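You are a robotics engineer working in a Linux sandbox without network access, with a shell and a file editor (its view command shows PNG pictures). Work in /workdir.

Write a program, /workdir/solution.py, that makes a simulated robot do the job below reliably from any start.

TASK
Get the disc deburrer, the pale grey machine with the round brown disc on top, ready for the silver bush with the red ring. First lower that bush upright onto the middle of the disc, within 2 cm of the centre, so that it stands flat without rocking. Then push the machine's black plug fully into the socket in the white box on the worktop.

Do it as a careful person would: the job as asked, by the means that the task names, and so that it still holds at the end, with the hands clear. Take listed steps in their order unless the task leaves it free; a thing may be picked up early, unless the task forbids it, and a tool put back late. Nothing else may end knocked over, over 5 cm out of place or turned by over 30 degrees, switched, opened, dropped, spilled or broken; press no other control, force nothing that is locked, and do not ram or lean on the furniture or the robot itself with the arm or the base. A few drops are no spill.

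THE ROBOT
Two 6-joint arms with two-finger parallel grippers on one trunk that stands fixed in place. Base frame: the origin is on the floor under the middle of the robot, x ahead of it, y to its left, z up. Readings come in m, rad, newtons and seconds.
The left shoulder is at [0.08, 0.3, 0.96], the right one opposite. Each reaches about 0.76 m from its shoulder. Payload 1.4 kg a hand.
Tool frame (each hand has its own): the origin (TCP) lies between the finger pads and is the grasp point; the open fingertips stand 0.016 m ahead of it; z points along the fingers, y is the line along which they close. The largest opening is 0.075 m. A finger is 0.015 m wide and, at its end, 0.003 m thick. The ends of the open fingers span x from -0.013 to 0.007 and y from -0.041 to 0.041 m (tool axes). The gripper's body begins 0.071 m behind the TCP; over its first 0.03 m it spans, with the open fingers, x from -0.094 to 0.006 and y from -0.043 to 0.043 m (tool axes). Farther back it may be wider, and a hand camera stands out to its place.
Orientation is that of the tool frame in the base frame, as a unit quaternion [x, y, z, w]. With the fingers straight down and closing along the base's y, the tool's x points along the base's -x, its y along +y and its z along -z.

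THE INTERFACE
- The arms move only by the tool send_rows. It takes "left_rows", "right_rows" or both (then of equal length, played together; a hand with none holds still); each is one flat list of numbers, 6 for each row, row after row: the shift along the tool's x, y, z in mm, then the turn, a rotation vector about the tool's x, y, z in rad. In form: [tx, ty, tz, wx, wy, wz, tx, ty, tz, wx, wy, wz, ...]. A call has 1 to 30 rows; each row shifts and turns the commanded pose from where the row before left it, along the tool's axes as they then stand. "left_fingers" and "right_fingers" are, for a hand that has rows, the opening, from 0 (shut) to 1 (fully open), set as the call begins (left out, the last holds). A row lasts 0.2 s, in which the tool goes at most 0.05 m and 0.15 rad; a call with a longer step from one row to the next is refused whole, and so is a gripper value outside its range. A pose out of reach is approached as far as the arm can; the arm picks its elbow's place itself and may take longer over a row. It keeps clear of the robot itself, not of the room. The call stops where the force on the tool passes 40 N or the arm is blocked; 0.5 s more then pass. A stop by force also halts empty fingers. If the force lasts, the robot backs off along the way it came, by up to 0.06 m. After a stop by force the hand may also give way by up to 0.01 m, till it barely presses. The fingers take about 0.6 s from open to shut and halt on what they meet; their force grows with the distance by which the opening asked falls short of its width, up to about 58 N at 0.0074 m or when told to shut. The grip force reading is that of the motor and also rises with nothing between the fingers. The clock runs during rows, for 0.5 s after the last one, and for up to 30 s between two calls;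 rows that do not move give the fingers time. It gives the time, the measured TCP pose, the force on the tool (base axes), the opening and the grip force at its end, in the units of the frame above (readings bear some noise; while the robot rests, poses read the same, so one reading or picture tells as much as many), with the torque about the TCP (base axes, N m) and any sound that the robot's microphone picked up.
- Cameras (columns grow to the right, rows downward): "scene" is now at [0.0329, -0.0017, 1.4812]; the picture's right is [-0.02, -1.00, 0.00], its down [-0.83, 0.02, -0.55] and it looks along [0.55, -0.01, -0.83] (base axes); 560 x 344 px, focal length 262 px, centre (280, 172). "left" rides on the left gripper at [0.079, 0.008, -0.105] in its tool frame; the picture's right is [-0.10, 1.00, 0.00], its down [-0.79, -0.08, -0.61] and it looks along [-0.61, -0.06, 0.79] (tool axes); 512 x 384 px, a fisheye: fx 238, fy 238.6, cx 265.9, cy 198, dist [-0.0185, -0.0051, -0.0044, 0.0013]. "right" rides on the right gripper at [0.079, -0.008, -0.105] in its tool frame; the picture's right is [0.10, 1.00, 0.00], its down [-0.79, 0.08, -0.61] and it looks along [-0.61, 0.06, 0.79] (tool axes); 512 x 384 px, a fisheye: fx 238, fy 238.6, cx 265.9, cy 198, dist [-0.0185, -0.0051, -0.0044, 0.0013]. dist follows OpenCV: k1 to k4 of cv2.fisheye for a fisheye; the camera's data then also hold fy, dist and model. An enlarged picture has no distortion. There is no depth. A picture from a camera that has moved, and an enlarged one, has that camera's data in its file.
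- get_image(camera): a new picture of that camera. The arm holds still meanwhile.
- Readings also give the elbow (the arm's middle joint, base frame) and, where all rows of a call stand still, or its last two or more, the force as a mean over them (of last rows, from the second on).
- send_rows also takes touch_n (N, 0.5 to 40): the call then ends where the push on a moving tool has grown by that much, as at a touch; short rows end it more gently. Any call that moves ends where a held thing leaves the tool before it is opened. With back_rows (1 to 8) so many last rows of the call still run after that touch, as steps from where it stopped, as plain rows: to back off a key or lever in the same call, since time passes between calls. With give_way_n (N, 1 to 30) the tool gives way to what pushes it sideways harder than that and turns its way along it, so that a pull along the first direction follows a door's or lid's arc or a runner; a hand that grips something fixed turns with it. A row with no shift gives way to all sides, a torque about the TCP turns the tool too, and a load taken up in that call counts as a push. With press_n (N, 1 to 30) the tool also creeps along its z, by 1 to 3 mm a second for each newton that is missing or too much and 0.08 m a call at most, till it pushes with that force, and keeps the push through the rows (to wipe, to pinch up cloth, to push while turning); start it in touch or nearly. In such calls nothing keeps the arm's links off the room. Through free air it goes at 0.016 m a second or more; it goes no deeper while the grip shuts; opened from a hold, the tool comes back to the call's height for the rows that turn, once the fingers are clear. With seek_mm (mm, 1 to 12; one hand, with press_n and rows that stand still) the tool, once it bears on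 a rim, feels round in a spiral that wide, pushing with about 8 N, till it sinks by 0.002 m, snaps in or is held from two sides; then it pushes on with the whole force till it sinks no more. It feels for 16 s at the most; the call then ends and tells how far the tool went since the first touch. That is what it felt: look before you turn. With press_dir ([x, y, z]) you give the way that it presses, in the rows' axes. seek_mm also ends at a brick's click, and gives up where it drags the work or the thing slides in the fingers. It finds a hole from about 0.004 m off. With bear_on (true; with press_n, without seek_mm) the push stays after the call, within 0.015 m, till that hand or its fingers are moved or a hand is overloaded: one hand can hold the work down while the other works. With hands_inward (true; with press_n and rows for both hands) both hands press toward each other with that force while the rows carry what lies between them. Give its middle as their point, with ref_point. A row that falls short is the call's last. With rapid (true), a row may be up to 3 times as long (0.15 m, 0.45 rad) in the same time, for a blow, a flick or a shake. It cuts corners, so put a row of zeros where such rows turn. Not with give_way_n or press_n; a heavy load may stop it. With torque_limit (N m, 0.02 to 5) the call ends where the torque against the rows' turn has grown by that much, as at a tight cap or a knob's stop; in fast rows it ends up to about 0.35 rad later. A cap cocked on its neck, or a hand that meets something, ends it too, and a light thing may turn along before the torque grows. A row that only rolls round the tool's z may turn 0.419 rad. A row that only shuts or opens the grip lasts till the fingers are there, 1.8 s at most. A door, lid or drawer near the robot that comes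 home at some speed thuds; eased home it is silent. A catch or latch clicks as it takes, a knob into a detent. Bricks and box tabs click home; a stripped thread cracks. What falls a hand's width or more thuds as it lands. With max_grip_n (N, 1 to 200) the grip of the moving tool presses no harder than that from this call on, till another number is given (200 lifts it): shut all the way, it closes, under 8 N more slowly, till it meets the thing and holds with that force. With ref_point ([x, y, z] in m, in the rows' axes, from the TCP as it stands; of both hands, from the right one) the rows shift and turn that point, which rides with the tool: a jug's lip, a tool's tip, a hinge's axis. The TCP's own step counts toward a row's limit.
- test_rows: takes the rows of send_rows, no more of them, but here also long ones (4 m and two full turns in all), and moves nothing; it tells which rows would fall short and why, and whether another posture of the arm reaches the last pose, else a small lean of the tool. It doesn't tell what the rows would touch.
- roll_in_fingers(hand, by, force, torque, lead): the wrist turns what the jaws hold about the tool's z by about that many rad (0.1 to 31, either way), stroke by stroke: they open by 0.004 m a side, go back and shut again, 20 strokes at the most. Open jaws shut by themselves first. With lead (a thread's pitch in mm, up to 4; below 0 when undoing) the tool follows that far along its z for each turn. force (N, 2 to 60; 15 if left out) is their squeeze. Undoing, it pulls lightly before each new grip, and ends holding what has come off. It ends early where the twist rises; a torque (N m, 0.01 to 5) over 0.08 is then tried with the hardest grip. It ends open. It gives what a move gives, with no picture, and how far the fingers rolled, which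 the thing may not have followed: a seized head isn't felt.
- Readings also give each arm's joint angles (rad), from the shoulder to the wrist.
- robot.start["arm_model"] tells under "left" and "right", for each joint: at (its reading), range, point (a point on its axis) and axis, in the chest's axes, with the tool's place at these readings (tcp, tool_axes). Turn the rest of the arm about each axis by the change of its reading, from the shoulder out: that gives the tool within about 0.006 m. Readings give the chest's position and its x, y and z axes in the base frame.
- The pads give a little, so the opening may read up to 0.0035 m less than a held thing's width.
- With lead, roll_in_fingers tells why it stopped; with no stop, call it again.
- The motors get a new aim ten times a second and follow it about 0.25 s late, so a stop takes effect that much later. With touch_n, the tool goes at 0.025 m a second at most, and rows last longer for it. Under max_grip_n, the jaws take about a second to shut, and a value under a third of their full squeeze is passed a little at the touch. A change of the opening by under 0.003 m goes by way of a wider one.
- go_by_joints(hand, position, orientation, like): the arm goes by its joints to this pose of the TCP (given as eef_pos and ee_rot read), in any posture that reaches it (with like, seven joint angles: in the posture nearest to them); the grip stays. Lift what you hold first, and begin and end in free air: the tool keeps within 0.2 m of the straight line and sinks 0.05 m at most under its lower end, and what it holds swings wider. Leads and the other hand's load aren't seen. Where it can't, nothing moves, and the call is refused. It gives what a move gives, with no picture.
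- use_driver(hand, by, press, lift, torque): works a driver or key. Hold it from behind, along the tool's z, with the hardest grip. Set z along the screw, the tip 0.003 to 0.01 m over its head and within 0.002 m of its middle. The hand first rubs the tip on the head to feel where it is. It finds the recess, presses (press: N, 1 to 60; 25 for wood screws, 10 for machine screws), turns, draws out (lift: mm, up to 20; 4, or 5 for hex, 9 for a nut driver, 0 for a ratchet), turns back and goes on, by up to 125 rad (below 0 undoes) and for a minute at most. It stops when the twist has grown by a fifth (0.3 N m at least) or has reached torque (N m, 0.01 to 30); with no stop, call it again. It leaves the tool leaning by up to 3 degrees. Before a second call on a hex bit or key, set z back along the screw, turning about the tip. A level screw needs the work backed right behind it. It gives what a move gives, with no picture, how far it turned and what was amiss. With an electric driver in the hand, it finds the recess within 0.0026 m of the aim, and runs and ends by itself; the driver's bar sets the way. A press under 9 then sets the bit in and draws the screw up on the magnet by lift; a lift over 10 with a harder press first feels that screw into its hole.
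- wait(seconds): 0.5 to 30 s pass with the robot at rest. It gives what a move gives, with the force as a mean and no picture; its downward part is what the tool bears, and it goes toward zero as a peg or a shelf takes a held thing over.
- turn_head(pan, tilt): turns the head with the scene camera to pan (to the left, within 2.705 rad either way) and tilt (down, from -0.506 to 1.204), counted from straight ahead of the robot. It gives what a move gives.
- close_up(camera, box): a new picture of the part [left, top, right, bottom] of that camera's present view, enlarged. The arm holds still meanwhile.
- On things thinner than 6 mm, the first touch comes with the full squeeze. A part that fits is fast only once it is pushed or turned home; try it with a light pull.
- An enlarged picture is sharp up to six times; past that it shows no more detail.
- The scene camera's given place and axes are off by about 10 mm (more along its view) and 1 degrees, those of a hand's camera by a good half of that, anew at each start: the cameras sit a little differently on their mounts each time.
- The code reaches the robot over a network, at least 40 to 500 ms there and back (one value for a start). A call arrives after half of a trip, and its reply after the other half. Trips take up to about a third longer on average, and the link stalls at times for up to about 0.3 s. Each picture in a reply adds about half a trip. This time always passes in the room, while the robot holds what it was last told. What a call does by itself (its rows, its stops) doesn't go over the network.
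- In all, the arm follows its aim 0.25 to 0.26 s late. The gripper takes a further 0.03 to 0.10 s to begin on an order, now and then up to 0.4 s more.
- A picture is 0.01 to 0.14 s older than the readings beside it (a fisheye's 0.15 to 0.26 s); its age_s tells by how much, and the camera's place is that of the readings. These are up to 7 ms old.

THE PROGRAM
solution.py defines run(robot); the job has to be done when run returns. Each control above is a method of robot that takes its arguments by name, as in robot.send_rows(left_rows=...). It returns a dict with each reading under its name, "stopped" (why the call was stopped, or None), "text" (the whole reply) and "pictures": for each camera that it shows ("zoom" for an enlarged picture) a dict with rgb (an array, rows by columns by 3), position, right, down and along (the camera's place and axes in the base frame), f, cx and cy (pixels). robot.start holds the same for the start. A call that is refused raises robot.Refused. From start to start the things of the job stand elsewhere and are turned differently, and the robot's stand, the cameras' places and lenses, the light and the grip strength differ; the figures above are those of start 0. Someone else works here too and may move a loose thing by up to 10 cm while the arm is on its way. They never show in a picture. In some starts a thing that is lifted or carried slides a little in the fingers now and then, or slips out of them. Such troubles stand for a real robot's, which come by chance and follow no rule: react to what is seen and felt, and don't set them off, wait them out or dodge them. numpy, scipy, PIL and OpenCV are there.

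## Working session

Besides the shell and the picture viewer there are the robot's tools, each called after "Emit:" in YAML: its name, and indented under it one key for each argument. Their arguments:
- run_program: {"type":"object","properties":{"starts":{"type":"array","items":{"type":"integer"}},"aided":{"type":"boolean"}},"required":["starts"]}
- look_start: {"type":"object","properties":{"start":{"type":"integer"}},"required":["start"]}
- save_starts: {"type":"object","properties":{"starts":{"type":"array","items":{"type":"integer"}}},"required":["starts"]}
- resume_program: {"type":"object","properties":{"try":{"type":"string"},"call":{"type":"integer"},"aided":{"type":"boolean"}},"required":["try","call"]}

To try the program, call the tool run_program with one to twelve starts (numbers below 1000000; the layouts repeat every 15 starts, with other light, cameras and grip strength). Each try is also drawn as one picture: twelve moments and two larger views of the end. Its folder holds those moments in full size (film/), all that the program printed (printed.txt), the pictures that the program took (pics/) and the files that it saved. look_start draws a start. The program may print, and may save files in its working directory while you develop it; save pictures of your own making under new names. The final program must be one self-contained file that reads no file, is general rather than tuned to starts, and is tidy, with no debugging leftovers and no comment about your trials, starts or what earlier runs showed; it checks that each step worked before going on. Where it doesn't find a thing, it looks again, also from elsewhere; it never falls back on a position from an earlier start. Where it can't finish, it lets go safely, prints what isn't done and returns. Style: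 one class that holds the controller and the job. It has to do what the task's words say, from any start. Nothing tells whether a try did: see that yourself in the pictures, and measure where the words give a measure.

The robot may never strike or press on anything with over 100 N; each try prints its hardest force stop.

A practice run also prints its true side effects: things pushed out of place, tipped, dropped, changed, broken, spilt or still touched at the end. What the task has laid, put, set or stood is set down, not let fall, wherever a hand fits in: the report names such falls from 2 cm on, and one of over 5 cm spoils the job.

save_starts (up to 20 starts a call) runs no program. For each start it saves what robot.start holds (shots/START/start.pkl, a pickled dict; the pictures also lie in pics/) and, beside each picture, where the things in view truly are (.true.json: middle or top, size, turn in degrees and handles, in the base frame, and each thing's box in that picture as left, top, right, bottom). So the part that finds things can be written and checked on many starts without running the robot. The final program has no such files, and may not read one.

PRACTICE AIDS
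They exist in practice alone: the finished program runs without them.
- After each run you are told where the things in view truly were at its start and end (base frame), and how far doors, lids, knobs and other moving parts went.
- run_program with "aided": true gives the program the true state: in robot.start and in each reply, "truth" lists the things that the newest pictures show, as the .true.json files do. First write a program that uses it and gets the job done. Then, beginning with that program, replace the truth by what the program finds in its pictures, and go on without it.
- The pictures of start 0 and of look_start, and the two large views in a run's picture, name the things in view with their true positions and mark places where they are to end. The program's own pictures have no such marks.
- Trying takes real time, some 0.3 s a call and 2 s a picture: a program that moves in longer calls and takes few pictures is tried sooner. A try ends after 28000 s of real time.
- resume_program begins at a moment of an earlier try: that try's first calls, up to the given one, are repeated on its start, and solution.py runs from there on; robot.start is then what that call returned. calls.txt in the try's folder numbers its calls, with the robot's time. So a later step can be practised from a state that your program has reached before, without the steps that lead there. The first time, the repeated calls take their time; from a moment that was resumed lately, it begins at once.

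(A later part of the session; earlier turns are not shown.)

```bash
cd /workdir/dev; cat p2.py
```

```text
# ---------------------------------------------------------------- the things (sizes in m)
# The plug's frame has its origin in the middle of the body, x along the row of pins, z up; the cord leaves along -y.

PLUG = np.array([0.0177, 0.0197, 0.012])        # half sizes of the plug's body
ROUNDING = 0.0056                               # of its edges
STUB = np.array([0, -0.033, 0.0018])            # the end of the stiff sleeve round the cord
PINS = 0.0312                                   # from the middle of the body to the tips of the pins
CORD_ROOT = np.array([0.058, -0.085, -0.076])   # where the cord leaves the machine, from the middle of the disc
CORD = 0.125                                    # how far the sleeve may go from there
DISC = 0.058                                    # radius
BUSH_HEIGHT, BARREL, NECK = 0.057, 0.0175, 0.013
RING = 0.047                                    # the red ring's height on the bush
BUSH_WEIGHT = 3.0                               # N


def blobs(mask):
    """The pixels of each connected patch, the largest first."""
    count, labels, stats, _ = cv2.connectedComponentsWithStats(mask.astype(np.uint8))
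    for k in sorted(range(1, count), key=lambda k: -stats[k, 4])[:8]:
        yield np.argwhere(labels == k)[:, ::-1].astype(float)


def facing(rows, eye):
    """Of a circle round an upright cylinder, the half toward the eye."""
    front = ((eye[..., None, :] - rows[..., :3]) * rows[..., 6:9]).sum(-1) > 0.25 * norm(eye[..., None, :2], axis=-1)
    return outline(rows[..., :3] + 0 * eye[..., None, :], rows[..., 3:6], rows[..., 6:9], rows[..., 9], front * rows[..., 10])


def machine_outline(eye):
    """Origin: the middle of the disc's top."""
    case = block(eye, -0.0512 * Z, (0.0795, 0.0847, 0.04), 0.012, 30, EITHER)
    case[..., 10] *= (case[..., 2] > -0.075) & ~shades(cuboid(pose(-0.006 * Z), (0.064, 0.064, 0.006)), eye, case[..., :3])
    return joined(case, circle(0 * Z, DISC, 48, EITHER), circle(0 * Z, 0.0067, 12, BRIGHT),
                  facing(circle(-0.011 * Z, 0.0643, 64, DARK), eye))


def find_discs(cam):
    """Where the middle of a round, level, brown disc may be."""
    r, g, b = np.moveaxis(cam["rgb"] / np.percentile(cam["rgb"], 90, (0, 1)), 2, 0)
    brown = (r - b > 0.13 * (r + 0.1)) & (g > 0.53 * r) & (g > 0.93 * b) & (r < 0.85)
    for pixels in blobs(cv2.morphologyEx(brown.astype(np.uint8), cv2.MORPH_OPEN, np.ones((3, 3)))):
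        rim = cv2.convexHull(pixels.astype(np.float32))[:, 0]
        if len(rim) > 7 and (ray(cam, rim)[:, 2] < -0.1).all():
            eye = at(cam["pose"])
            flat = on_level(cam, rim, eye[2] - 1)[:, :2].astype(np.float32)
            middle, radius = cv2.minEnclosingCircle(flat)
            if cv2.contourArea(flat) > 0.75 * np.pi * radius ** 2:
                place = eye + (np.r_[middle, eye[2] - 1] - eye) * DISC / radius
                if 0.6 < place[2] < 1.25:
                    yield place


def find_machine(cam, expected, sigma, span=0.04):
    """The machine, within span of where it is expected."""
    way, offsets = at(expected) - at(cam["pose"]), np.arange(-span, span, 0.004)
    swings = grid(offsets, offsets, np.array([-1, 0, 1]) * sigma[3] * norm(way)) @ axes(cam["pose"]).T / norm(way)
    places = at(cam["pose"]) + (turn(swings) @ way) * (1 + np.array([-0.4, 0, 0.4]) * span / norm(way))[:, None, None]
    poses = pose(places, turn(swings) @ axes(expected)).reshape(-1, 4, 4)
    guesses = [expected] + likeliest(cam, machine_outline, poses, 8, 0.002)
    return max((fit([cam], machine_outline, P, sigma, 0.006, expected) for P in guesses), key=merit)


def peaks(image, apart, least):
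    """The pixels where an image has a local maximum, the highest first."""
    spots = np.argwhere((image == cv2.dilate(image, np.ones((int(apart) | 1,) * 2))) & (image > least))
    return spots[np.argsort(-image[tuple(spots.T)]), ::-1].astype(float)


def socket_outline(eye):
    """Origin: the middle of the plate's top; the holes lie along y."""
    rim = block(eye, -0.005 * Z, (0.042, 0.042, 0.005), 0.003, 24, EITHER)
    rim[..., 10] *= (rim[..., 2] > -0.004) & (np.abs(rim[..., 5]) < 0.5)
    holes = [circle(side * 0.0095 * Y, 0.0028, 16, DARK) for side in (1, -1)]
    seams = [outline(out * 0.042 + np.linspace(-0.034, 0.034, 16)[:, None] * along - 0.0085 * Z + 0 * eye[..., None, :], along,
                     -Z, LINE, (eye @ out - 0.042 > 0.6 * eye[..., 2])[..., None]) for out, along in ((-X, Y), (Y, X), (-Y, X))]
    return joined(rim, circle(0 * Z, 0.02485, 48, LINE), *holes, *seams)


def find_socket(cam, expected, sigma, span=0.05):
    """The socket, from a pair of dark spots on a light ground, within span of where it is expected."""
    pixels, eye, grey = scale(cam, at(expected)), at(cam["pose"]), np.log(cam["grey"])
    disc = cv2.getStructuringElement(cv2.MORPH_ELLIPSE, (int(0.011 * pixels) | 1,) * 2)
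    ground = cv2.morphologyEx(grey, cv2.MORPH_CLOSE, disc)
    dark = cv2.GaussianBlur(ground - grey, (0, 0), 0.001 * pixels) * (ground > np.percentile(grey, 98) - 0.6)
    spots = peaks(dark, 0.005 * pixels, 0.03)
    spots = spots[norm(spots - project(cam, at(expected)), axis=1) < (span + 0.01) * pixels][:150]
    rays, poses = ray(cam, spots), []
    for tilt in about(cam["pose"][:3, 0], np.array([-1.5, -0.75, 0, 0.75, 1.5]) * np.degrees(sigma[3])):
        R = tilt @ axes(expected)
        flat = rays / np.maximum(-rays @ R[:, 2:], 0.02)
        a, b = np.triu_indices(len(flat), 1)
        line = (flat[a] - flat[b]) @ R
        places = eye + (flat[a] + flat[b]) / 2 * 0.019 / norm(line, axis=1, keepdims=True)
        angles = (np.degrees(np.arctan2(line[:, 1], line[:, 0])) % 180) - 90
        off = places - at(expected)
        near = (norm(off, axis=1) < span) & (np.abs(off[:, 2]) < 0.06) & (np.abs(angles) < 3 * np.degrees(sigma[5]) + 5)
        poses += list(pose(places[near], R @ about(Z, angles[near])))
    offsets = np.arange(-0.012, 0.013, 0.001)
    guesses = likeliest(cam, socket_outline, moved(expected, grid(offsets, offsets) @ cam["pose"][:3, :2].T), 2)
    guesses += likeliest(cam, socket_outline, np.array(poses), 4) if poses else []
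    return max((fit([cam], socket_outline, P, sigma, 0.004, expected) for P in guesses), key=merit)


def find_edge(cam, P):
    """Where along y the worktop ends, beside and behind the socket's box that stands at P."""
    along, across = np.linspace(0.07, 0.22, 30), np.arange(-0.15, -0.044, 0.0005)
    strip = sample(cam["rgb"], project(cam, apply(P, grid(along, across, [0])))).reshape(len(along), -1, 3)
    return across[np.median(norm(np.gradient(strip, axis=1), axis=2), axis=0).argmax()]


def plate_colour(cam, socket):
    return np.percentile(sample(cam["rgb"], project(cam, apply(socket, 0.033 * about(Z, np.arange(12) * 30) @ X))), 65, 0)


def bush_outline(eye):
    """Origin: the middle of the foot."""
    bands = [facing(circle(h * Z, NECK, 32, RED), eye) for h in (RING - 0.0024, RING + 0.0025)]
    bands[0][..., 6:9], bands[1][..., 6:9] = -Z, Z
    top = joined(circle(BUSH_HEIGHT * Z, 0.00465, 12, DARK), circle(BUSH_HEIGHT * Z, 0.0127, 24, EITHER))
    top = outline(top[:, :3] + 0 * eye[..., None, :], top[:, 3:6], top[:, 6:9], top[:, 9],
                  eye[..., 2:] - BUSH_HEIGHT > 0.15 * norm(eye, axis=-1, keepdims=True))
    return joined(rod(eye, 0.002 * Z, 0.032 * Z, BARREL, 12, EITHER), rod(eye, 0.04 * Z, 0.055 * Z, NECK, 8, EITHER),
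                  facing(circle(0.0005 * Z, BARREL, 32, EITHER), eye), top, *bands)


def bush_poses(cam, places, lying):
    """The bush standing or lying on these places, as far as nothing hides them."""
    for screen in cam["screens"]:
        places = places[~shades(screen, at(cam["pose"]), places + BARREL * Z)]
    if not lying:
        return pose(places)
    return (pose(places[:, None] + BARREL * Z, about(Z, np.arange(0, 360, 15)) @ about(Y, 90)) @ pose(-0.025 * Z)).reshape(-1, 4, 4)


def find_bush(cam, poses, sigma):
    """The likeliest of these poses of the bush: red on its ring, and neither above nor below it."""
    if not len(poses):
        return NOTHING
    toward = apply(inv(poses), at(cam["pose"]))
    around = about(Z, np.degrees(np.arctan2(toward[:, 1:2], toward[:, :1])) + (-45, -20, 0, 20, 45)) @ X * NECK
    below, ring, above = [project(cam, apply(poses, around + h * Z)) for h in (RING - 0.006, RING, RING + 0.006)]
    red = sample(cam["red"], ring)
    band = np.minimum(red - sample(cam["red"], below), red - sample(cam["red"], above)).mean(1) * within(cam, ring).all(1)
    poses = poses[band > max(0.06, 0.5 * band.max())]
    guesses = likeliest(cam, bush_outline, poses, 4) if len(poses) else []
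    return max((fit([cam], bush_outline, P, sigma, 0.004) for P in guesses), key=merit, default=NOTHING)


def find_bin(cam, table, R, height=0.09):
    """A box, turned like R, round the largest red thing on the worktop."""
    for pixels in blobs(cam["red"] > 0.3):
        ends = [on_level(cam, pixels, z) @ R for z in (table, table + height)]
        low, high = np.max([e.min(0) for e in ends], 0)[:2], np.min([e.max(0) for e in ends], 0)[:2]
        if (high - low > 0.05).all():
            return [(pose(np.r_[(R @ np.r_[low + high, 0])[:2] / 2, table + height / 2], R), np.r_[high - low, height] / 2)]
    return []


def plug_body(eye, n=5):
    """The silhouette, and the edges between the lighter top and the sides."""
    inner, rim = PLUG - ROUNDING, block(eye, 0 * Z, PLUG, ROUNDING, n, EITHER)
    above = (eye[..., 2] - PLUG[2]) / norm(eye, axis=-1)
    rim[..., 10] *= np.where((rim[..., 8] > 0.7) & (np.abs(above[..., None] - 0.1) < 0.2), 0.5, 1)
    parts = [rim]
    for side, along in ((X, Y), (-X, Y), (Y, X), (-Y, X)):
        middle = inner * (side + Z) + ROUNDING * (np.sin(0.5) * side + np.cos(0.5) * Z)
        shown = ((eye - middle) @ side > 0.25 * norm(eye, axis=-1)) & (above > 0)
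        points = np.linspace(middle - inner * along, middle + inner * along, n) + 0 * eye[..., None, :]
        parts.append(outline(points, along, side - Z, BRIGHT, 0.6 * shown[..., None]))
    return joined(*parts)


def plug_outline(eye):
    body = plug_body(eye, 16)
    body[..., 10] *= ~shades(cuboid(pose(STUB + 0.005 * Y), (0.005, 0.009, 0.005)), eye, body[..., :3])
    pins = [rod(eye, x * X - 0.013 * Z, x * X - 0.028 * Z, 0.0024, 9, EITHER) for x in (-0.0095, 0.0095)]
    rest = joined(rod(eye, STUB + 0.011 * Y, STUB, 0.0053, 7, EITHER), circle(STUB, 0.0053, 12, EITHER, Y), *pins)
    rest[..., 10] *= ~shades(cuboid(np.eye(4), PLUG), eye, rest[..., :3])
    return joined(body, rest)


def leanings(least, most):
    """Turns about level axes, within this range of degrees."""
    steps = np.arange(-6, 7) * 16
    turns = grid(steps, steps, [0])
    return turn(np.radians(turns[(least <= norm(turns, axis=1)) & (norm(turns, axis=1) <= most)]))


def resting(places, R):
    """Poses of the plug, turned by each R, with its lowest point at each place's height."""
    ends = np.vstack([grid((-0.0095, 0.0095), [0], [-PINS]), grid((-0.018, 0.018), (-0.02, 0.02), (-0.012, 0.012))])
    R = R.reshape(-1, 3, 3)
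    return pose(places[:, None] - (R[:, 2] @ ends.T).min(1)[:, None] * Z, R).reshape(-1, 4, 4)


def dullness(cam, white):
    """How far each pixel is dark and colourless, as the plug is (0 to 1)."""
    colour = (cam["rgb"] + 10) / (white + 10).astype(np.float32)
    level = colour.mean(2)
    return np.exp(-(np.ptp(colour, axis=2) / level / 0.3) ** 2) / (1 + (level / 0.58) ** 8)


def plainness(cam, poses, screens=()):
    """How far the faces of a plug at these poses would be dark, colourless and even (0 to 1)."""
    eye, spots = at(cam["pose"]), grid([1], (-1, 0, 1), (-1, 0, 1))
    toward = unit(((eye - at(poses))[:, None] @ axes(poses))[:, 0])
    faces = np.array([np.roll(spots, k, 1) * (PLUG - 0.006 * (np.arange(3) != k)) for k in range(3)])
    points = apply(poses, (faces * np.sign(toward)[:, None, None]).reshape(-1, 27, 3))
    uv = project(cam, points)
    weight = np.repeat(toward ** 2 / PLUG, 9, 1) * within(cam, uv)
    for screen in [*cam["screens"], *screens]:
        weight *= ~shades(screen, eye, points)
    level = sample(cam["grey"], uv).reshape(-1, 3, 9)
    even = np.exp(-(np.log(level / np.median(level, -1, keepdims=True)) / 0.25) ** 2).reshape(-1, 27)
    return (sample(cam["dull"], uv) * even * weight).sum(1) / (weight.sum(1) + 1e-9)


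def plug_guesses(cam, poses, count, turns=(0, 90, 180, 270)):
    """Of many poses of the plug, the few that suit the picture best, each with the cord leaving to several sides."""
    if len(poses):
        dull = cv2.GaussianBlur(cam["dull"], (0, 0), 0.004 * scale(cam, at(poses[0])))
        poses = poses[sample(dull, project(cam, at(poses))) > 0.45]
    if not len(poses):
        return []
    plain = np.concatenate([plainness(cam, part) for part in np.array_split(poses, len(poses) // 5000 + 1)])
    use = np.argsort(-plain)[:max(2000, len(poses) // 5)]
    return [P @ pose(0 * Z, about(Z, k)) for P in likeliest(cam, plug_body, poses[use], count, 0.0011, plain[use]) for k in turns]


def find_plug(cams, guesses, sigma, expected, trust):
    """The fits from these guesses, the best first. Nearness to the expected pose counts by trust, and so does little lean from it."""
    fits = []
    for P in guesses + [expected]:
        near = trust and norm(twist(expected, P) / spread(0.008, 20)) < 1
        found = dict(fit(cams, plug_outline, P, sigma, 0.003, expected if near else P, 0.0004, 1), worth=-np.inf)
        if found["score"]:
            P = found["pose"]
            plain = np.concatenate([plainness(cam, P[None], [cuboid(P @ pose(STUB + 0.005 * Y), (0.007, 0.009, 0.007))]) for cam in cams])
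            found["worth"] = (found["merits"] @ plain ** 0.5 - 0.5 * found["strain"] - 0.12 * min(30, tilt(inv(expected) @ P))
                              + trust * np.exp(-norm(twist(expected, P) / spread(0.012, 25)) ** 2))
        fits.append(found)
    return sorted(fits, key=lambda found: -found["worth"])


def deepened(first, second, fits, span):
    """The best poses from one picture, each slid along its line of sight to where it suits a second picture."""
    slides = np.arange(-span, span, 0.002)[:, None]
    lines = [moved(found["pose"], slides * unit(at(found["pose"]) - at(first["pose"]))) for found in fits]
    return sum((plug_guesses(second, line, 2, [0]) for line in lines), [])


def draped_side(cam, plug):
    """The side (1 or -1, else 0) on which the cord shows as a dark band across the plug's top."""
    x, y = np.linspace(0.004, 0.012, 5), np.linspace(-0.013, -0.005, 5)
    front, *corners = [np.log(sample(cam["grey"], project(cam, apply(plug, grid(xs, ys, [PLUG[2]])))))
                       for xs, ys in ((np.r_[-x, x], -y), (x, y), (-x, y))]
    dark = np.median(front) - np.percentile(corners, 15, axis=1)
    return int(np.sign(dark[0] - dark[1])) if dark.max() > 0.4 else 0


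def find_fingertip(cam, tip, direction):
    """The pixel where a dark finger ends, near the tip's expected place."""
    uv, pixels = project(cam, tip), scale(cam, tip)
    along = unit(project(cam, tip + 0.001 * direction) - uv)
    off = norm(np.dstack(np.indices(cam["grey"].shape)[::-1]) - uv, axis=2) / pixels
    dark, light = np.percentile(cam["grey"][off < 0.022], [2, 70])
    for finger in blobs((cam["grey"] < (dark + light) / 2) & (off < 0.04) & (light > 2 * dark)):
        end = finger[finger @ along > (finger @ along).max() - 0.001 * pixels]
        return end.mean(0) + along * ((end @ along).max() - end.mean(0) @ along)
```

```bash
cd /workdir/dev; cat p3.py p4.py
```

```text
# ---------------------------------------------------------------- the arm and the hand

JOINTS = [0, 1, 3, 4, 5, 6]                         # the readings that are real joints
STIFFNESS = np.array([80, 80, 80, 10, 10, 10.0])    # N m / rad
ELBOW_STEP = 0.05                                   # a row's change of 1 / elbow angle; faster, the arm trails its readings
GIVE = 0.0004                                       # m / N: how far the arm bends without the readings showing it
FULL = 0.075                                        # the widest opening

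# Kinds of grip on the plug: the hand's turn from the cord's heading, its roll, and what speaks against that kind.
# They lie on the flanks, on the ends beside the sleeve, over the upright edges, and over the long edges.
GRIPS = [(swivel + back, roll, drawback) for back in (0, 180) for swivel, roll, drawback in (
    (0, 0, 0), (90, 0, 0), (35, 0, 1.5), (-35, 0, 1.5), (41, 0, 1.1), (-41, 0, 1.1), (48, 0, 0.9), (-48, 0, 0.9),
    (53, 0, 1.2), (-53, 0, 1.2), (0, 32, 1.5), (0, -32, 1.5))]


def hand_pose(place, azimuth, lean, roll=0):
    """Fingers leaning forward from straight down, toward the azimuth; without roll they close level (degrees)."""
    return pose(place, about(Z, azimuth) @ about(X, roll) @ about(-Y, lean) @ np.diag([-1.0, 1, -1]))


def raised(hand, way):
    """A hand's pose moved upward in the plane of its pads."""
    return moved(hand, way * unit(Z - hand[:3, 1] * hand[2, 1]))


def heading(direction):
    return np.degrees(np.arctan2(direction[..., 1], direction[..., 0]))


def tilt(P):
    return np.degrees(np.arccos(np.clip(P[..., 2, 2], -1, 1)))


def levelled(P):
    """P set upright by the least turn."""
    axis = np.cross(P[..., :3, 2], Z)
    return moved(P, 0, unit(axis) * np.radians(tilt(P))[..., None])


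def forward(arm, q):
    """The tool's pose and Jacobian at joint angles q."""
    P, points, lines = np.eye(4), [], []
    for k in range(6):
        points.append(apply(P, arm["point"][k]) + 0 * q[..., :3])
        lines.append(axes(P) @ arm["axis"][k] + 0 * q[..., :3])
        R = turn((q[..., k, None] - arm["at"][k]) * arm["axis"][k])
        P = P @ pose(arm["point"][k] - R @ arm["point"][k], R)
    P, points, lines = P @ arm["tool"], np.stack(points, -2), np.stack(lines, -2)
    return P, np.concatenate([np.cross(lines, at(P)[..., None, :] - points), lines], -1).swapaxes(-1, -2)


def solve(arm, goals, margin):
    """Joint angles, a margin short of their limits, that bring the tool to these poses' places, turned most like them."""
    low, high = arm["range"].T + [[0, 0, 0.42, 0, 0, 0], [0] * 6] + np.outer([margin, -margin], [1, 1, 1, 1, 1, 0.3])
    q = arm["at"] + 0 * at(goals)[..., :1]
    for lever in np.geomspace(0.3, 0.015, 18):
        (P, J), over = forward(arm, q), np.clip(q, low, high) - q
        weight = np.r_[1, 1, 1, lever, lever, 2.5 * lever]
        miss, J = twist(P, goals) * weight, J * weight[:, None]
        stiffness = J.swapaxes(-1, -2) @ J + np.eye(6) * ((over != 0) + 0.01 * lever ** 2)[..., None]
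        step = np.linalg.solve(stiffness, J.swapaxes(-1, -2) @ miss[..., None] + over[..., None])[..., 0]
        q = q + step / np.maximum(1, np.abs(step).max(-1, keepdims=True) / 0.4)
    return q


def feasible(arm, goals, margin, point=np.zeros(3)):
    """These poses, turned about a point of the tool as far as the arm needs to reach them."""
    arm, goals = dict(arm, tool=arm["tool"] @ pose(point)), goals @ pose(point)
    nearest = forward(arm, solve(arm, goals, margin))[0]
    miss = at(goals) - at(nearest)
    return moved(nearest, miss * (norm(miss, axis=-1, keepdims=True) < 0.003)) @ pose(-point)


def stages(start, end, shift, angle, eased=False, least=0):
    """Poses on the straight way to the end, in steps of at most this shift and angle."""
    way = twist(start, end)
    count = int(max(norm(way[:3]) / shift, norm(way[3:]) / angle, least) * (1.5 if eased else 1)) + 1
    share = np.linspace(0, 1, count + 1)[1:, None]
    share = share ** 2 * (3 - 2 * share) if eased else share
    return list(moved(start, share * way[:3], share * way[3:]))


def hand_points(width):
    """Points on the fingers, the gripper's body and its camera, in the tool frame."""
    z, share, outer, side = grid(np.linspace(0.016, -0.06, 9), (0, 0.33, 0.67, 1), (0, 1), (1, -1)).T
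    back = np.interp(z, (-0.045, -0.035, 0.016), (-0.093, -0.053, -0.005))
    fingers = np.stack([0.007 + share * (back - 0.007), side * outer * (0.008 - 0.31 * z), z], 1)
    body = grid((-0.094, -0.044, 0.006), (-0.045, 0, 0.045), (-0.071, -0.1, -0.15))
    points = np.vstack([fingers, body, grid((0.071, 0.093), (-0.02, 0.02), (-0.101, -0.123)), [[0.04, 0, -0.112]]])
    return points + np.multiply.outer(width, np.outer(np.r_[side, np.zeros(len(points) - len(side))], Y / 2))


def hand_solids(P, width):
    """What a hand at this pose hides from a camera: two wedges and the gripper's body."""
    z, share, outer = grid((0.016, -0.05), (0, 1), (0, 1)).T
    finger = np.stack([0.007 - share * (0.012 + 1.08 * (0.016 - z)), width / 2 + outer * (0.008 - 0.31 * z), z], 1)
    wedges = [ConvexHull(apply(P, finger * [1, side, 1])).equations for side in (1, -1)]
    body = cuboid(P @ pose([-0.044, 0, -0.14]), (0.05, 0.055, 0.095))
    return [np.unique(planes.round(7), axis=0) for planes in wedges] + [body]


def on_pad(points):
    """How far points, given in the tool frame, lie inside the outline of the pads."""
    x, z = 0.007 - points[..., 0], 0.016 - points[..., 2]
    return np.minimum(np.minimum(x, z), (0.012 + 0.9 * z - x) / np.hypot(1, 0.9))


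def closing(kind):
    """The line along which a kind of grip closes, in the plug's frame."""
    return hand_pose(0 * Z, kind[0] - 90, 0, kind[1])[:3, 1]


def snag_cost(hands, kind, draped):
    """How near a finger comes to the sleeve or the cord at these poses of the hand, in the plug's frame. The cord may fold
    back on the side that the hand cannot see, or over the top (draped: to which side)."""
    sleeve = (STUB + np.outer((0, 0.006, 0.012), Y)[:, None] + 0.0053 * about(Y, np.arange(0, 360, 45)) @ X).reshape(-1, 3)
    cord = grid((-0.005, 0.014), (-0.025, -0.05), (-0.004, 0.006)) * [np.sin(np.radians(kind[0])), 1, 1]
    if draped:
        cord = np.vstack([grid((-0.004, 0.01), (-0.036, -0.022), (0.01, 0.02)), grid([0.024], (-0.02, -0.008), (0, 0.016)),
                          grid([0.04], [0.001], (-0.008, 0.008))]) * [draped, 1, 1]
    spared = np.vstack([sleeve, cord])
    spared = spared[np.abs(spared @ closing(kind)) > np.abs(closing(kind)) @ PLUG - 0.001]
    return 3 * np.exp(on_pad(apply(inv(hands), spared)).max(-1, initial=-1) / 0.002)


def pad_cost(hands, kind, draped):
    """What speaks against these poses of the hand, in the plug's frame, for a kind of grip: too little of the plug
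    between the pads, fingers that reach far down, or a snag."""
    body, across = PLUG * grid(*[np.linspace(-1, 1, 7)] * 3), closing(kind)
    cost = kind[2] + snag_cost(hands, kind, draped) + (apply(hands, np.array([0.007, 0, 0.016]))[..., 2] / 0.018 + 0.2) ** 2
    for side in (1, -1):
        inside = on_pad(apply(inv(hands), body[side * body @ across > np.abs(across) @ PLUG - 0.0005]))
        share = (1 / (1 + np.exp((0.002 - inside) / 0.001))).mean(-1)
        cost = cost + 3 * np.exp(-inside.max(-1) / 0.002) + 0.01 / (share + 0.02) ** 2
    return cost


def plug_grips(draped):
    """The hand's best poses in the plug's frame for each kind of grip and each lean, the kinds' numbers and the costs."""
    lean, depth, ahead = np.meshgrid(np.arange(-60, 101, 5), np.arange(-0.01, 0.015, 0.004), np.arange(-0.03, 0.021, 0.002), indexing="ij")
    grips = []
    for k, (swivel, roll, drawback) in enumerate(GRIPS):
        level = about(Z, swivel - 90) @ about(X, roll)
        hands = hand_pose((ahead[..., None] * X - depth[..., None] * Z) @ level.T, swivel - 90, lean, roll) @ pose([-0.007, 0, -0.016])
        cost = pad_cost(hands, GRIPS[k], draped) + 1e-3 * ahead
        best = (cost == cost.min(-1, keepdims=True)) & (cost < np.minimum(5, cost.min((1, 2), keepdims=True) + 0.6))
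        grips.append((hands[best], np.full(best.sum(), k), cost[best]))
    return [np.concatenate(part) for part in zip(*grips)]


def breadth(held):
    """The opening that just takes in a plug at this pose in the tool frame."""
    return 2 * (np.abs(held[..., 1, :3]) @ PLUG + np.abs(held[..., 1, 3]))


def clearance(poses, width, boxes):
    """The least signed distance between these boxes and the hand, at each pose."""
    points = apply(poses, hand_points(width))
    columns, least = np.ascontiguousarray(points.reshape(-1, 3).T, np.float32), np.inf
    for P, half in boxes:
        d = np.abs(np.float32(axes(P).T) @ (columns - np.float32(at(P))[:, None])) - np.float32(half)[:, None]
        least = np.minimum(least, np.sqrt((np.maximum(d, 0) ** 2).sum(0)) + np.minimum(d.max(0), 0))
    return least.reshape(points.shape[:-1]).min(-1)


def arm_model(start, hand):
    model, chest = start["arm_model"][hand], pose(start["chest position"], np.transpose(start["chest axes"]))
    part = {key: np.array(model[key], float)[JOINTS] for key in ("at", "range", "point", "axis")}
    tool = pose(model["tcp"], Rotation.from_matrix(np.transpose(model["tool_axes"])).as_matrix())
    return dict(part, point=apply(chest, part["point"]), axis=unit(part["axis"] @ axes(chest).T), tool=chest @ tool)


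class Job:
    """Moves both arms and does the job. Places are given in the frame that the head's camera sees."""

    def __init__(self, robot):
        self.robot, self.now = robot, dict(robot.start)
        self.wide = robot.start["pictures"]["scene"]
        hands = ("left", "right")
        self.arm = {hand: arm_model(robot.start, hand) for hand in hands}
        self.aim = {hand: self.read(hand) for hand in hands}        # the commanded pose
        self.home = dict(self.aim)
        self.fisheye = {hand: robot.start["pictures"][hand] for hand in hands}
        self.mount = {hand: inv(self.read(hand)) @ camera(self.fisheye[hand])["pose"] for hand in hands}
        self.lens_shift = {hand: np.zeros(3) for hand in hands}     # where its camera truly sits on the hand
        self.fault = {hand: np.zeros(9) for hand in hands}          # errors of six joints and of the frame's origin
        self.doubt = {hand: np.diag(np.r_[np.radians([1, 1, 1.5, 3.5, 3, 2.5]), [0.015] * 3] ** 2) for hand in hands}
        self.force = dict.fromkeys(hands, 0.0)                      # upward, N
        self.boxes, self.white, self.unrest = {}, {}, 0
        self.plug, self.draped, self.snapped, self.detour = np.eye(4), 0, False, 3

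    # ------------------------------------------------------------ moving

    def read(self, hand):
        return pose(self.now[hand + "_eef_pos"], Rotation.from_quat(self.now[hand + "_ee_rot"]).as_matrix())

    def joints(self, hand):
        return np.array(self.now[hand + "_joint angles"])[JOINTS]

    def width(self, hand):
        return self.now[hand + "_gripper_width"]

    def effect(self, hand, q):
        """How the nine errors shift and turn the tool."""
        return np.hstack([forward(self.arm[hand], q)[1], np.eye(6, 3)])

    def where(self, hand):
        """The tool's pose, corrected by what its camera has seen."""
        off = self.effect(hand, self.joints(hand)) @ self.fault[hand]
        return moved(self.read(hand), off[:3], off[3:])

    def send(self, hand, aims, opening=None, **options):
        """Play one row to each of these commanded poses. Tells whether all were played."""
        if opening is not None:
            options[hand + "_fingers"] = float(np.clip(opening / FULL, 0, 1))
        for first in range(0, len(aims), 30):
            part, before = np.array(aims[first:first + 30]), self.joints(hand)
            steps = twist(np.eye(4), inv(np.concatenate([[self.aim[hand]], part[:-1]])) @ part)
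            reply = self.robot.send_rows(**{hand + "_rows": (steps * spread(1000, np.degrees(1))).ravel().tolist()}, **options)
            self.now.update(reply)
            self.snapped |= "snap" in str(reply.get("heard"))
            self.unrest = min(2, 0.6 + 4 * abs(1 / self.joints(hand)[2] - 1 / before[2]))
            self.doubt[hand] += np.diag(np.r_[0.03 * (self.joints(hand) - before), 0, 0, 0] ** 2)
            if reply["stopped"]:
                self.aim[hand], self.force[hand] = self.read(hand), 0.0
                return False
            self.aim[hand] = part[-1]
        return True

    def glide(self, hand, aims, speed=0.15, **options):
        """Take the command through these poses on straight lines, easing in and out, and rest."""
        path, rows = [self.aim[hand]], [self.aim[hand]]
        for aim in aims:
            path += stages(path[-1], aim, 0.2 * speed, min(0.13, 1.2 * speed), True)
        swings = np.abs(np.diff(1 / solve(self.arm[hand], np.array(path), 0.03)[:, 2])) / ELBOW_STEP
        for aim, swing in zip(feasible(self.arm[hand], np.array(path[1:]), 0.03), swings):
            rows += stages(rows[-1], aim, 0.048, 0.145, least=swing)
        return self.send(hand, rows[1:] + rows[-1:] * int(min(6, 1 + swings.sum() / 3)), **options)

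    def aim_for(self, hand, goal):
        """The command under which the tool truly stands at the goal and exerts the force that is set."""
        q = solve(self.arm[hand], goal, 0)
        off = self.effect(hand, q) @ self.fault[hand]
        return self.loaded(hand, moved(goal, -off[:3], -off[3:]), q, self.force[hand] * Z)

    def loaded(self, hand, aim, q, force):
        """A command with the lead that the soft joints, at angles q, need for this force."""
        P, J = forward(self.arm[hand], q)
        lead = twist(P, forward(self.arm[hand], q + J[:3].T @ force / STIFFNESS)[0])
        return moved(aim, lead[:3], lead[3:])

    def exert(self, hand, force, **options):
        """Make the tool bear a weight where it is, or with a negative force, press down."""
        change, self.force[hand] = force - self.force[hand], force
        return self.glide(hand, [self.loaded(hand, self.aim[hand], self.joints(hand), change * Z)], **options)

    def set_down(self, hand):
        """Let the soft joints give their load over to what is just beneath, then stop pressing."""
        for _ in range(12):
            self.exert(hand, self.force[hand] - 0.8, speed=0.03)
            if self.aim[hand][2, 3] < self.read(hand)[2, 3] - 0.005:
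                break
        self.force[hand] = 0.0
        self.glide(hand, [self.read(hand)], 0.05)

    def ease(self, hand):
        """Go from pressing to barely touching, without lifting what was pressed."""
        here, self.force[hand] = moved(self.where(hand), -GIVE * self.force[hand] * Z), -1.5
        self.go(hand, here)

    def go(self, hand, *goals, **options):
        """Go to these poses. Near full stretch the joints' friction reads as a great force: such a stop is not final."""
        for goal in goals:
            for tries in range(4):
                if self.glide(hand, [self.aim_for(hand, goal)], **options):
                    break
                if tries == 3 or self.joints(hand)[2] > 0.7:
                    return False
        return True

    def settle(self, hand, goal, within=0.0015, tries=6, point=np.zeros(3), speed=0.05):
        """Lead the command beyond the goal till the soft joints have brought a point of the tool there."""
        for done in range(tries + 1):
            miss = twist(self.where(hand) @ pose(point), goal @ pose(point))
            if norm(miss[:3] / within) < 1 and norm(miss[3:]) < 0.02:
                return True
            miss[2] *= 0.75 if miss[2] < 0 else 1
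            aim = moved(self.aim[hand] @ pose(point), miss[:3], miss[3:]) @ pose(-point)
            if done == tries or norm(at(aim) - at(self.aim_for(hand, goal))) > 0.06:
                return False
            self.glide(hand, [aim], speed)

    def fingers(self, hand, opening, **options):
        self.send(hand, [self.aim[hand]] * 4, opening, **options)
        return self.width(hand)

    def reachable(self, hand, goals, point=np.zeros(3), margin=0.1):
        """These poses, turned about a point of the tool as far as the arm needs."""
        arm, shift = dict(self.arm[hand], at=self.arm[hand]["at"] - self.fault[hand][:6]), self.fault[hand][6:]
        return moved(feasible(arm, moved(goals, -shift), margin, point), shift)

    def crowding(self, poses, opening):
        """How near the hand comes to the things at these poses; 1 is a touch."""
        gap = clearance(poses, opening, self.boxes.values())
        return np.exp(-gap / 0.005) + (np.minimum(gap, 0) / 0.0025) ** 2

    def strain(self, hand, poses, opening, rise=0.03):
        """How near these poses, and those a little higher, come to the arm's limits and to the things; 1 is too near."""
        both = np.stack([poses, moved(poses, rise * Z)])
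        short = norm(twist(both, self.reachable(hand, both, margin=0.3)), axis=-1).max(0)
        return (short / 0.1) ** 2 + 1.5 * self.crowding(poses, opening)

    # ------------------------------------------------------------ looking

    def surface(self, centre, span, step):
        """Points on whatever is uppermost, within span of a centre."""
        offsets = np.arange(-span, span + step / 2, step)
        points = grid(centre[0] + offsets, centre[1] + offsets, [self.table])
        for P, half in (box for name, box in self.boxes.items() if name != "bin"):
            over = (np.abs(apply(inv(P), points)[:, :2]) < half[:2]).all(1)
            points[over, 2] = np.maximum(points[over, 2], P[2, 3] + half[2])
        return points

    def screens(self, *names):
        return [cuboid(*self.boxes[name]) for name in names if name in self.boxes]

    def close_up(self, name, low, high, size):
        low, high = np.clip(low, 0, size - 20), np.clip(high, 20, size)
        box = [int(v) for v in np.r_[low, np.maximum(high, low + 20)]]
        return camera(self.robot.close_up(camera=name, box=box)["pictures"]["zoom"])

    def head_view(self, point, span):
        """An enlarged picture from the head, span metres wide round a point."""
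        cam = camera(self.wide)
        half = span / 2 * scale(cam, point) * cam["size"] / cam["size"][0]
        return self.close_up("scene", project(cam, point) - half, project(cam, point) + half, cam["size"])

    def face(self, pan, down):
        self.now.update(self.robot.turn_head(pan=float(pan), tilt=float(down)))
        self.wide = self.robot.get_image(camera="scene")["pictures"]["scene"]

    def hand_view(self, hand, points, margin=0.012):
        """An enlarged picture from a hand, once it has come to rest, that takes in these points."""
        if self.unrest:
            self.now.update(self.robot.wait(seconds=float(self.unrest)))
            self.unrest = 0
        lens, shift = self.fisheye[hand], pose(self.lens_shift[hand])
        seen = apply(inv(self.where(hand) @ shift @ self.mount[hand]), np.atleast_2d(points))
        angles = np.arccos(unit(seen)[:, 2:]) * unit(seen[:, :2])
        uv, pad = [lens["cx"], lens["cy"]] + lens["f"] * angles, lens["f"] * margin / norm(seen, axis=1, keepdims=True)
        low, high = (uv - pad).min(0), (uv + pad).max(0)
        size = np.array(lens["rgb"].shape[1::-1])
        half = np.clip((high - low).max() / 2, 45, 160)
        middle = np.clip((low + high) / 2, half, size - half)
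        cam = self.close_up(hand, middle - half, middle + half, size)
        cam["pose"] = self.where(hand) @ shift @ inv(self.read(hand)) @ cam["pose"]
        cam["screens"] = hand_solids(self.where(hand), self.width(hand))[:2]
        return cam

    def calibrate(self, hand, side):
        """Find where the camera sits on the hand, from the open fingertips against the light room."""
        self.glide(hand, [hand_pose(at(self.home[hand]) + [-0.025, 0, 0.095], 0, 15)])
        for lean, azimuth in ((70, 0), (75, 20), (75, -20), (65, 35)):
            self.go(hand, hand_pose([0.46, side * 0.28, self.table + 0.23], side * azimuth, lean), opening=FULL)
            tips = apply(self.where(hand), grid([0.007], np.array([-1, 1]) * (self.width(hand) / 2 + 0.0015), [0.016]))
            cam = self.hand_view(hand, tips, 0.025)
            spots = [find_fingertip(cam, tip, axes(self.where(hand)) @ [0.4, 0, 1]) for tip in tips]
            if all(spot is not None for spot in spots):
                across = np.array([np.eye(3) - np.outer(d, d) for d in ray(cam, np.array(spots))])
                eye = np.linalg.solve(across.sum(0), (across @ tips[..., None]).sum(0)[:, 0])
                if norm(across @ (tips - eye)[..., None], axis=1).max() < 0.0015 and norm(eye - at(cam["pose"])) < 0.03:
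                    self.lens_shift[hand] = (eye - at(cam["pose"])) @ axes(self.where(hand))
                    return
        raise RuntimeError(f"the {hand} camera does not show the fingertips")

    def lever(self, hand, point):
        """How the nine errors shift and turn a point that rides with the tool."""
        H = self.effect(hand, self.joints(hand))
        H[:3] += np.cross(H[3:].T, point - at(self.where(hand))).T
        return H

    def bearings(self, hand, cam, finder, known, least):
        """Correct the hand's pose by a fixed thing whose pose is known; the greater the correction, the clearer it must show.
        Gives that thing's pose in the picture, or None."""
        self.doubt[hand] += np.diag(np.r_[np.radians([0.1, 0.1, 0.1, 0.4, 0.3, 0.3]), [0.0015] * 3] ** 2)
        doubt, H = self.doubt[hand], self.lever(hand, at(known))
        sigma = np.sqrt(np.diag(H @ doubt @ H.T)) + spread(0.004, 1)
        found = finder(cam, known, sigma, min(0.08, 2.5 * sigma[:3].max() + 0.01))
        if found["shown"] < 0.25:
            return None
        noise = inv(found["info"] + np.diag(spread(0.1, 30) ** -2.0)) + np.diag(spread(0.0002, 0.3) ** 2)
        weight, miss = inv(H @ doubt @ H.T + noise), twist(found["pose"], known)
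        if found["score"] < min(0.65, least + 0.015 * miss @ weight @ miss):
            return None
        self.fault[hand] += doubt @ H.T @ weight @ miss
        self.doubt[hand] = doubt - doubt @ H.T @ weight @ H @ doubt
        return found["pose"]

    def survey(self):
        """Find the machine, the socket and the bin from the head."""
        for pan, down in ((None, None), (0, 0.8), (0.6, 0.8), (-0.6, 0.8), (0, 0.45), (1.2, 0.8), (-1.2, 0.8)):
            if pan is not None:
                self.face(pan, down)
            for disc in find_discs(camera(self.wide)):
                way = disc - 0.05 * Z - self.wide["position"]
                self.face(np.radians(heading(way)), np.arctan2(-way[2], norm(way[:2])))
                if self.survey_round(disc):
                    return
        raise RuntimeError("the deburrer and its socket are not to be seen")

    def survey_round(self, disc):
        whole = self.head_view(disc - 0.05 * Z, 0.8)
        socket = find_socket(whole, pose(disc - 0.057 * Z), spread((0.3, 0.3, 0.03), (1.5, 1.5, 30)), 0.3)
        if socket["score"] < 0.3:
            return False
        cam = self.head_view(at(socket["pose"]), 0.25)
        socket = find_socket(cam, socket["pose"], spread(0.02, (1.5, 1.5, 5)), 0.03)
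        if socket["score"] < 0.55:
            return False
        self.socket, self.white["scene"] = levelled(socket["pose"]), plate_colour(cam, socket["pose"])
        self.table, R = self.socket[2, 3] - 0.039, axes(self.socket)
        cam = self.head_view(disc - 0.03 * Z, 0.4)
        disc = on_level(cam, project(cam, disc), self.table + 0.096)
        machine = find_machine(cam, pose(disc, R), spread((0.02, 0.02, 0.002), (1, 1, 3)), 0.03)
        if machine["score"] < 0.5:
            return False
        self.machine = levelled(machine["pose"])
        self.edge = find_edge(whole, self.socket @ pose(-0.039 * Z))
        self.boxes = dict(table=(self.socket @ pose([0.3, self.edge + 0.4, -0.089]), (0.4, 0.4, 0.05)),
                          beyond=(self.socket @ pose([0.3, self.edge - 0.4, -0.089]), (0.4, 0.3, 0.05)),
                          socket=(self.socket @ pose(-0.0195 * Z), (0.042, 0.042, 0.0195)),
                          case=(self.machine @ pose(-0.0535 * Z), (0.08, 0.085, 0.0425)),
                          disc=(self.machine @ pose(-0.005 * Z), (0.06, 0.06, 0.005)))
        self.boxes.update(zip(["bin"], find_bin(whole, self.table, R)))
        return True

    def park(self, hand):
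        """Take a hand back over the things, to beside its place at the start."""
        here = self.where(hand)
        side = np.sign(self.home[hand][1, 3])
        clear = hand_pose([0.42, side * 0.3, self.table + 0.22], 0, 50)
        self.go(hand, moved(here, max(0, self.table + 0.2 - here[2, 3]) * Z - 0.04 * unit(here[:3, 2] * [1, 1, 0])), clear)
```

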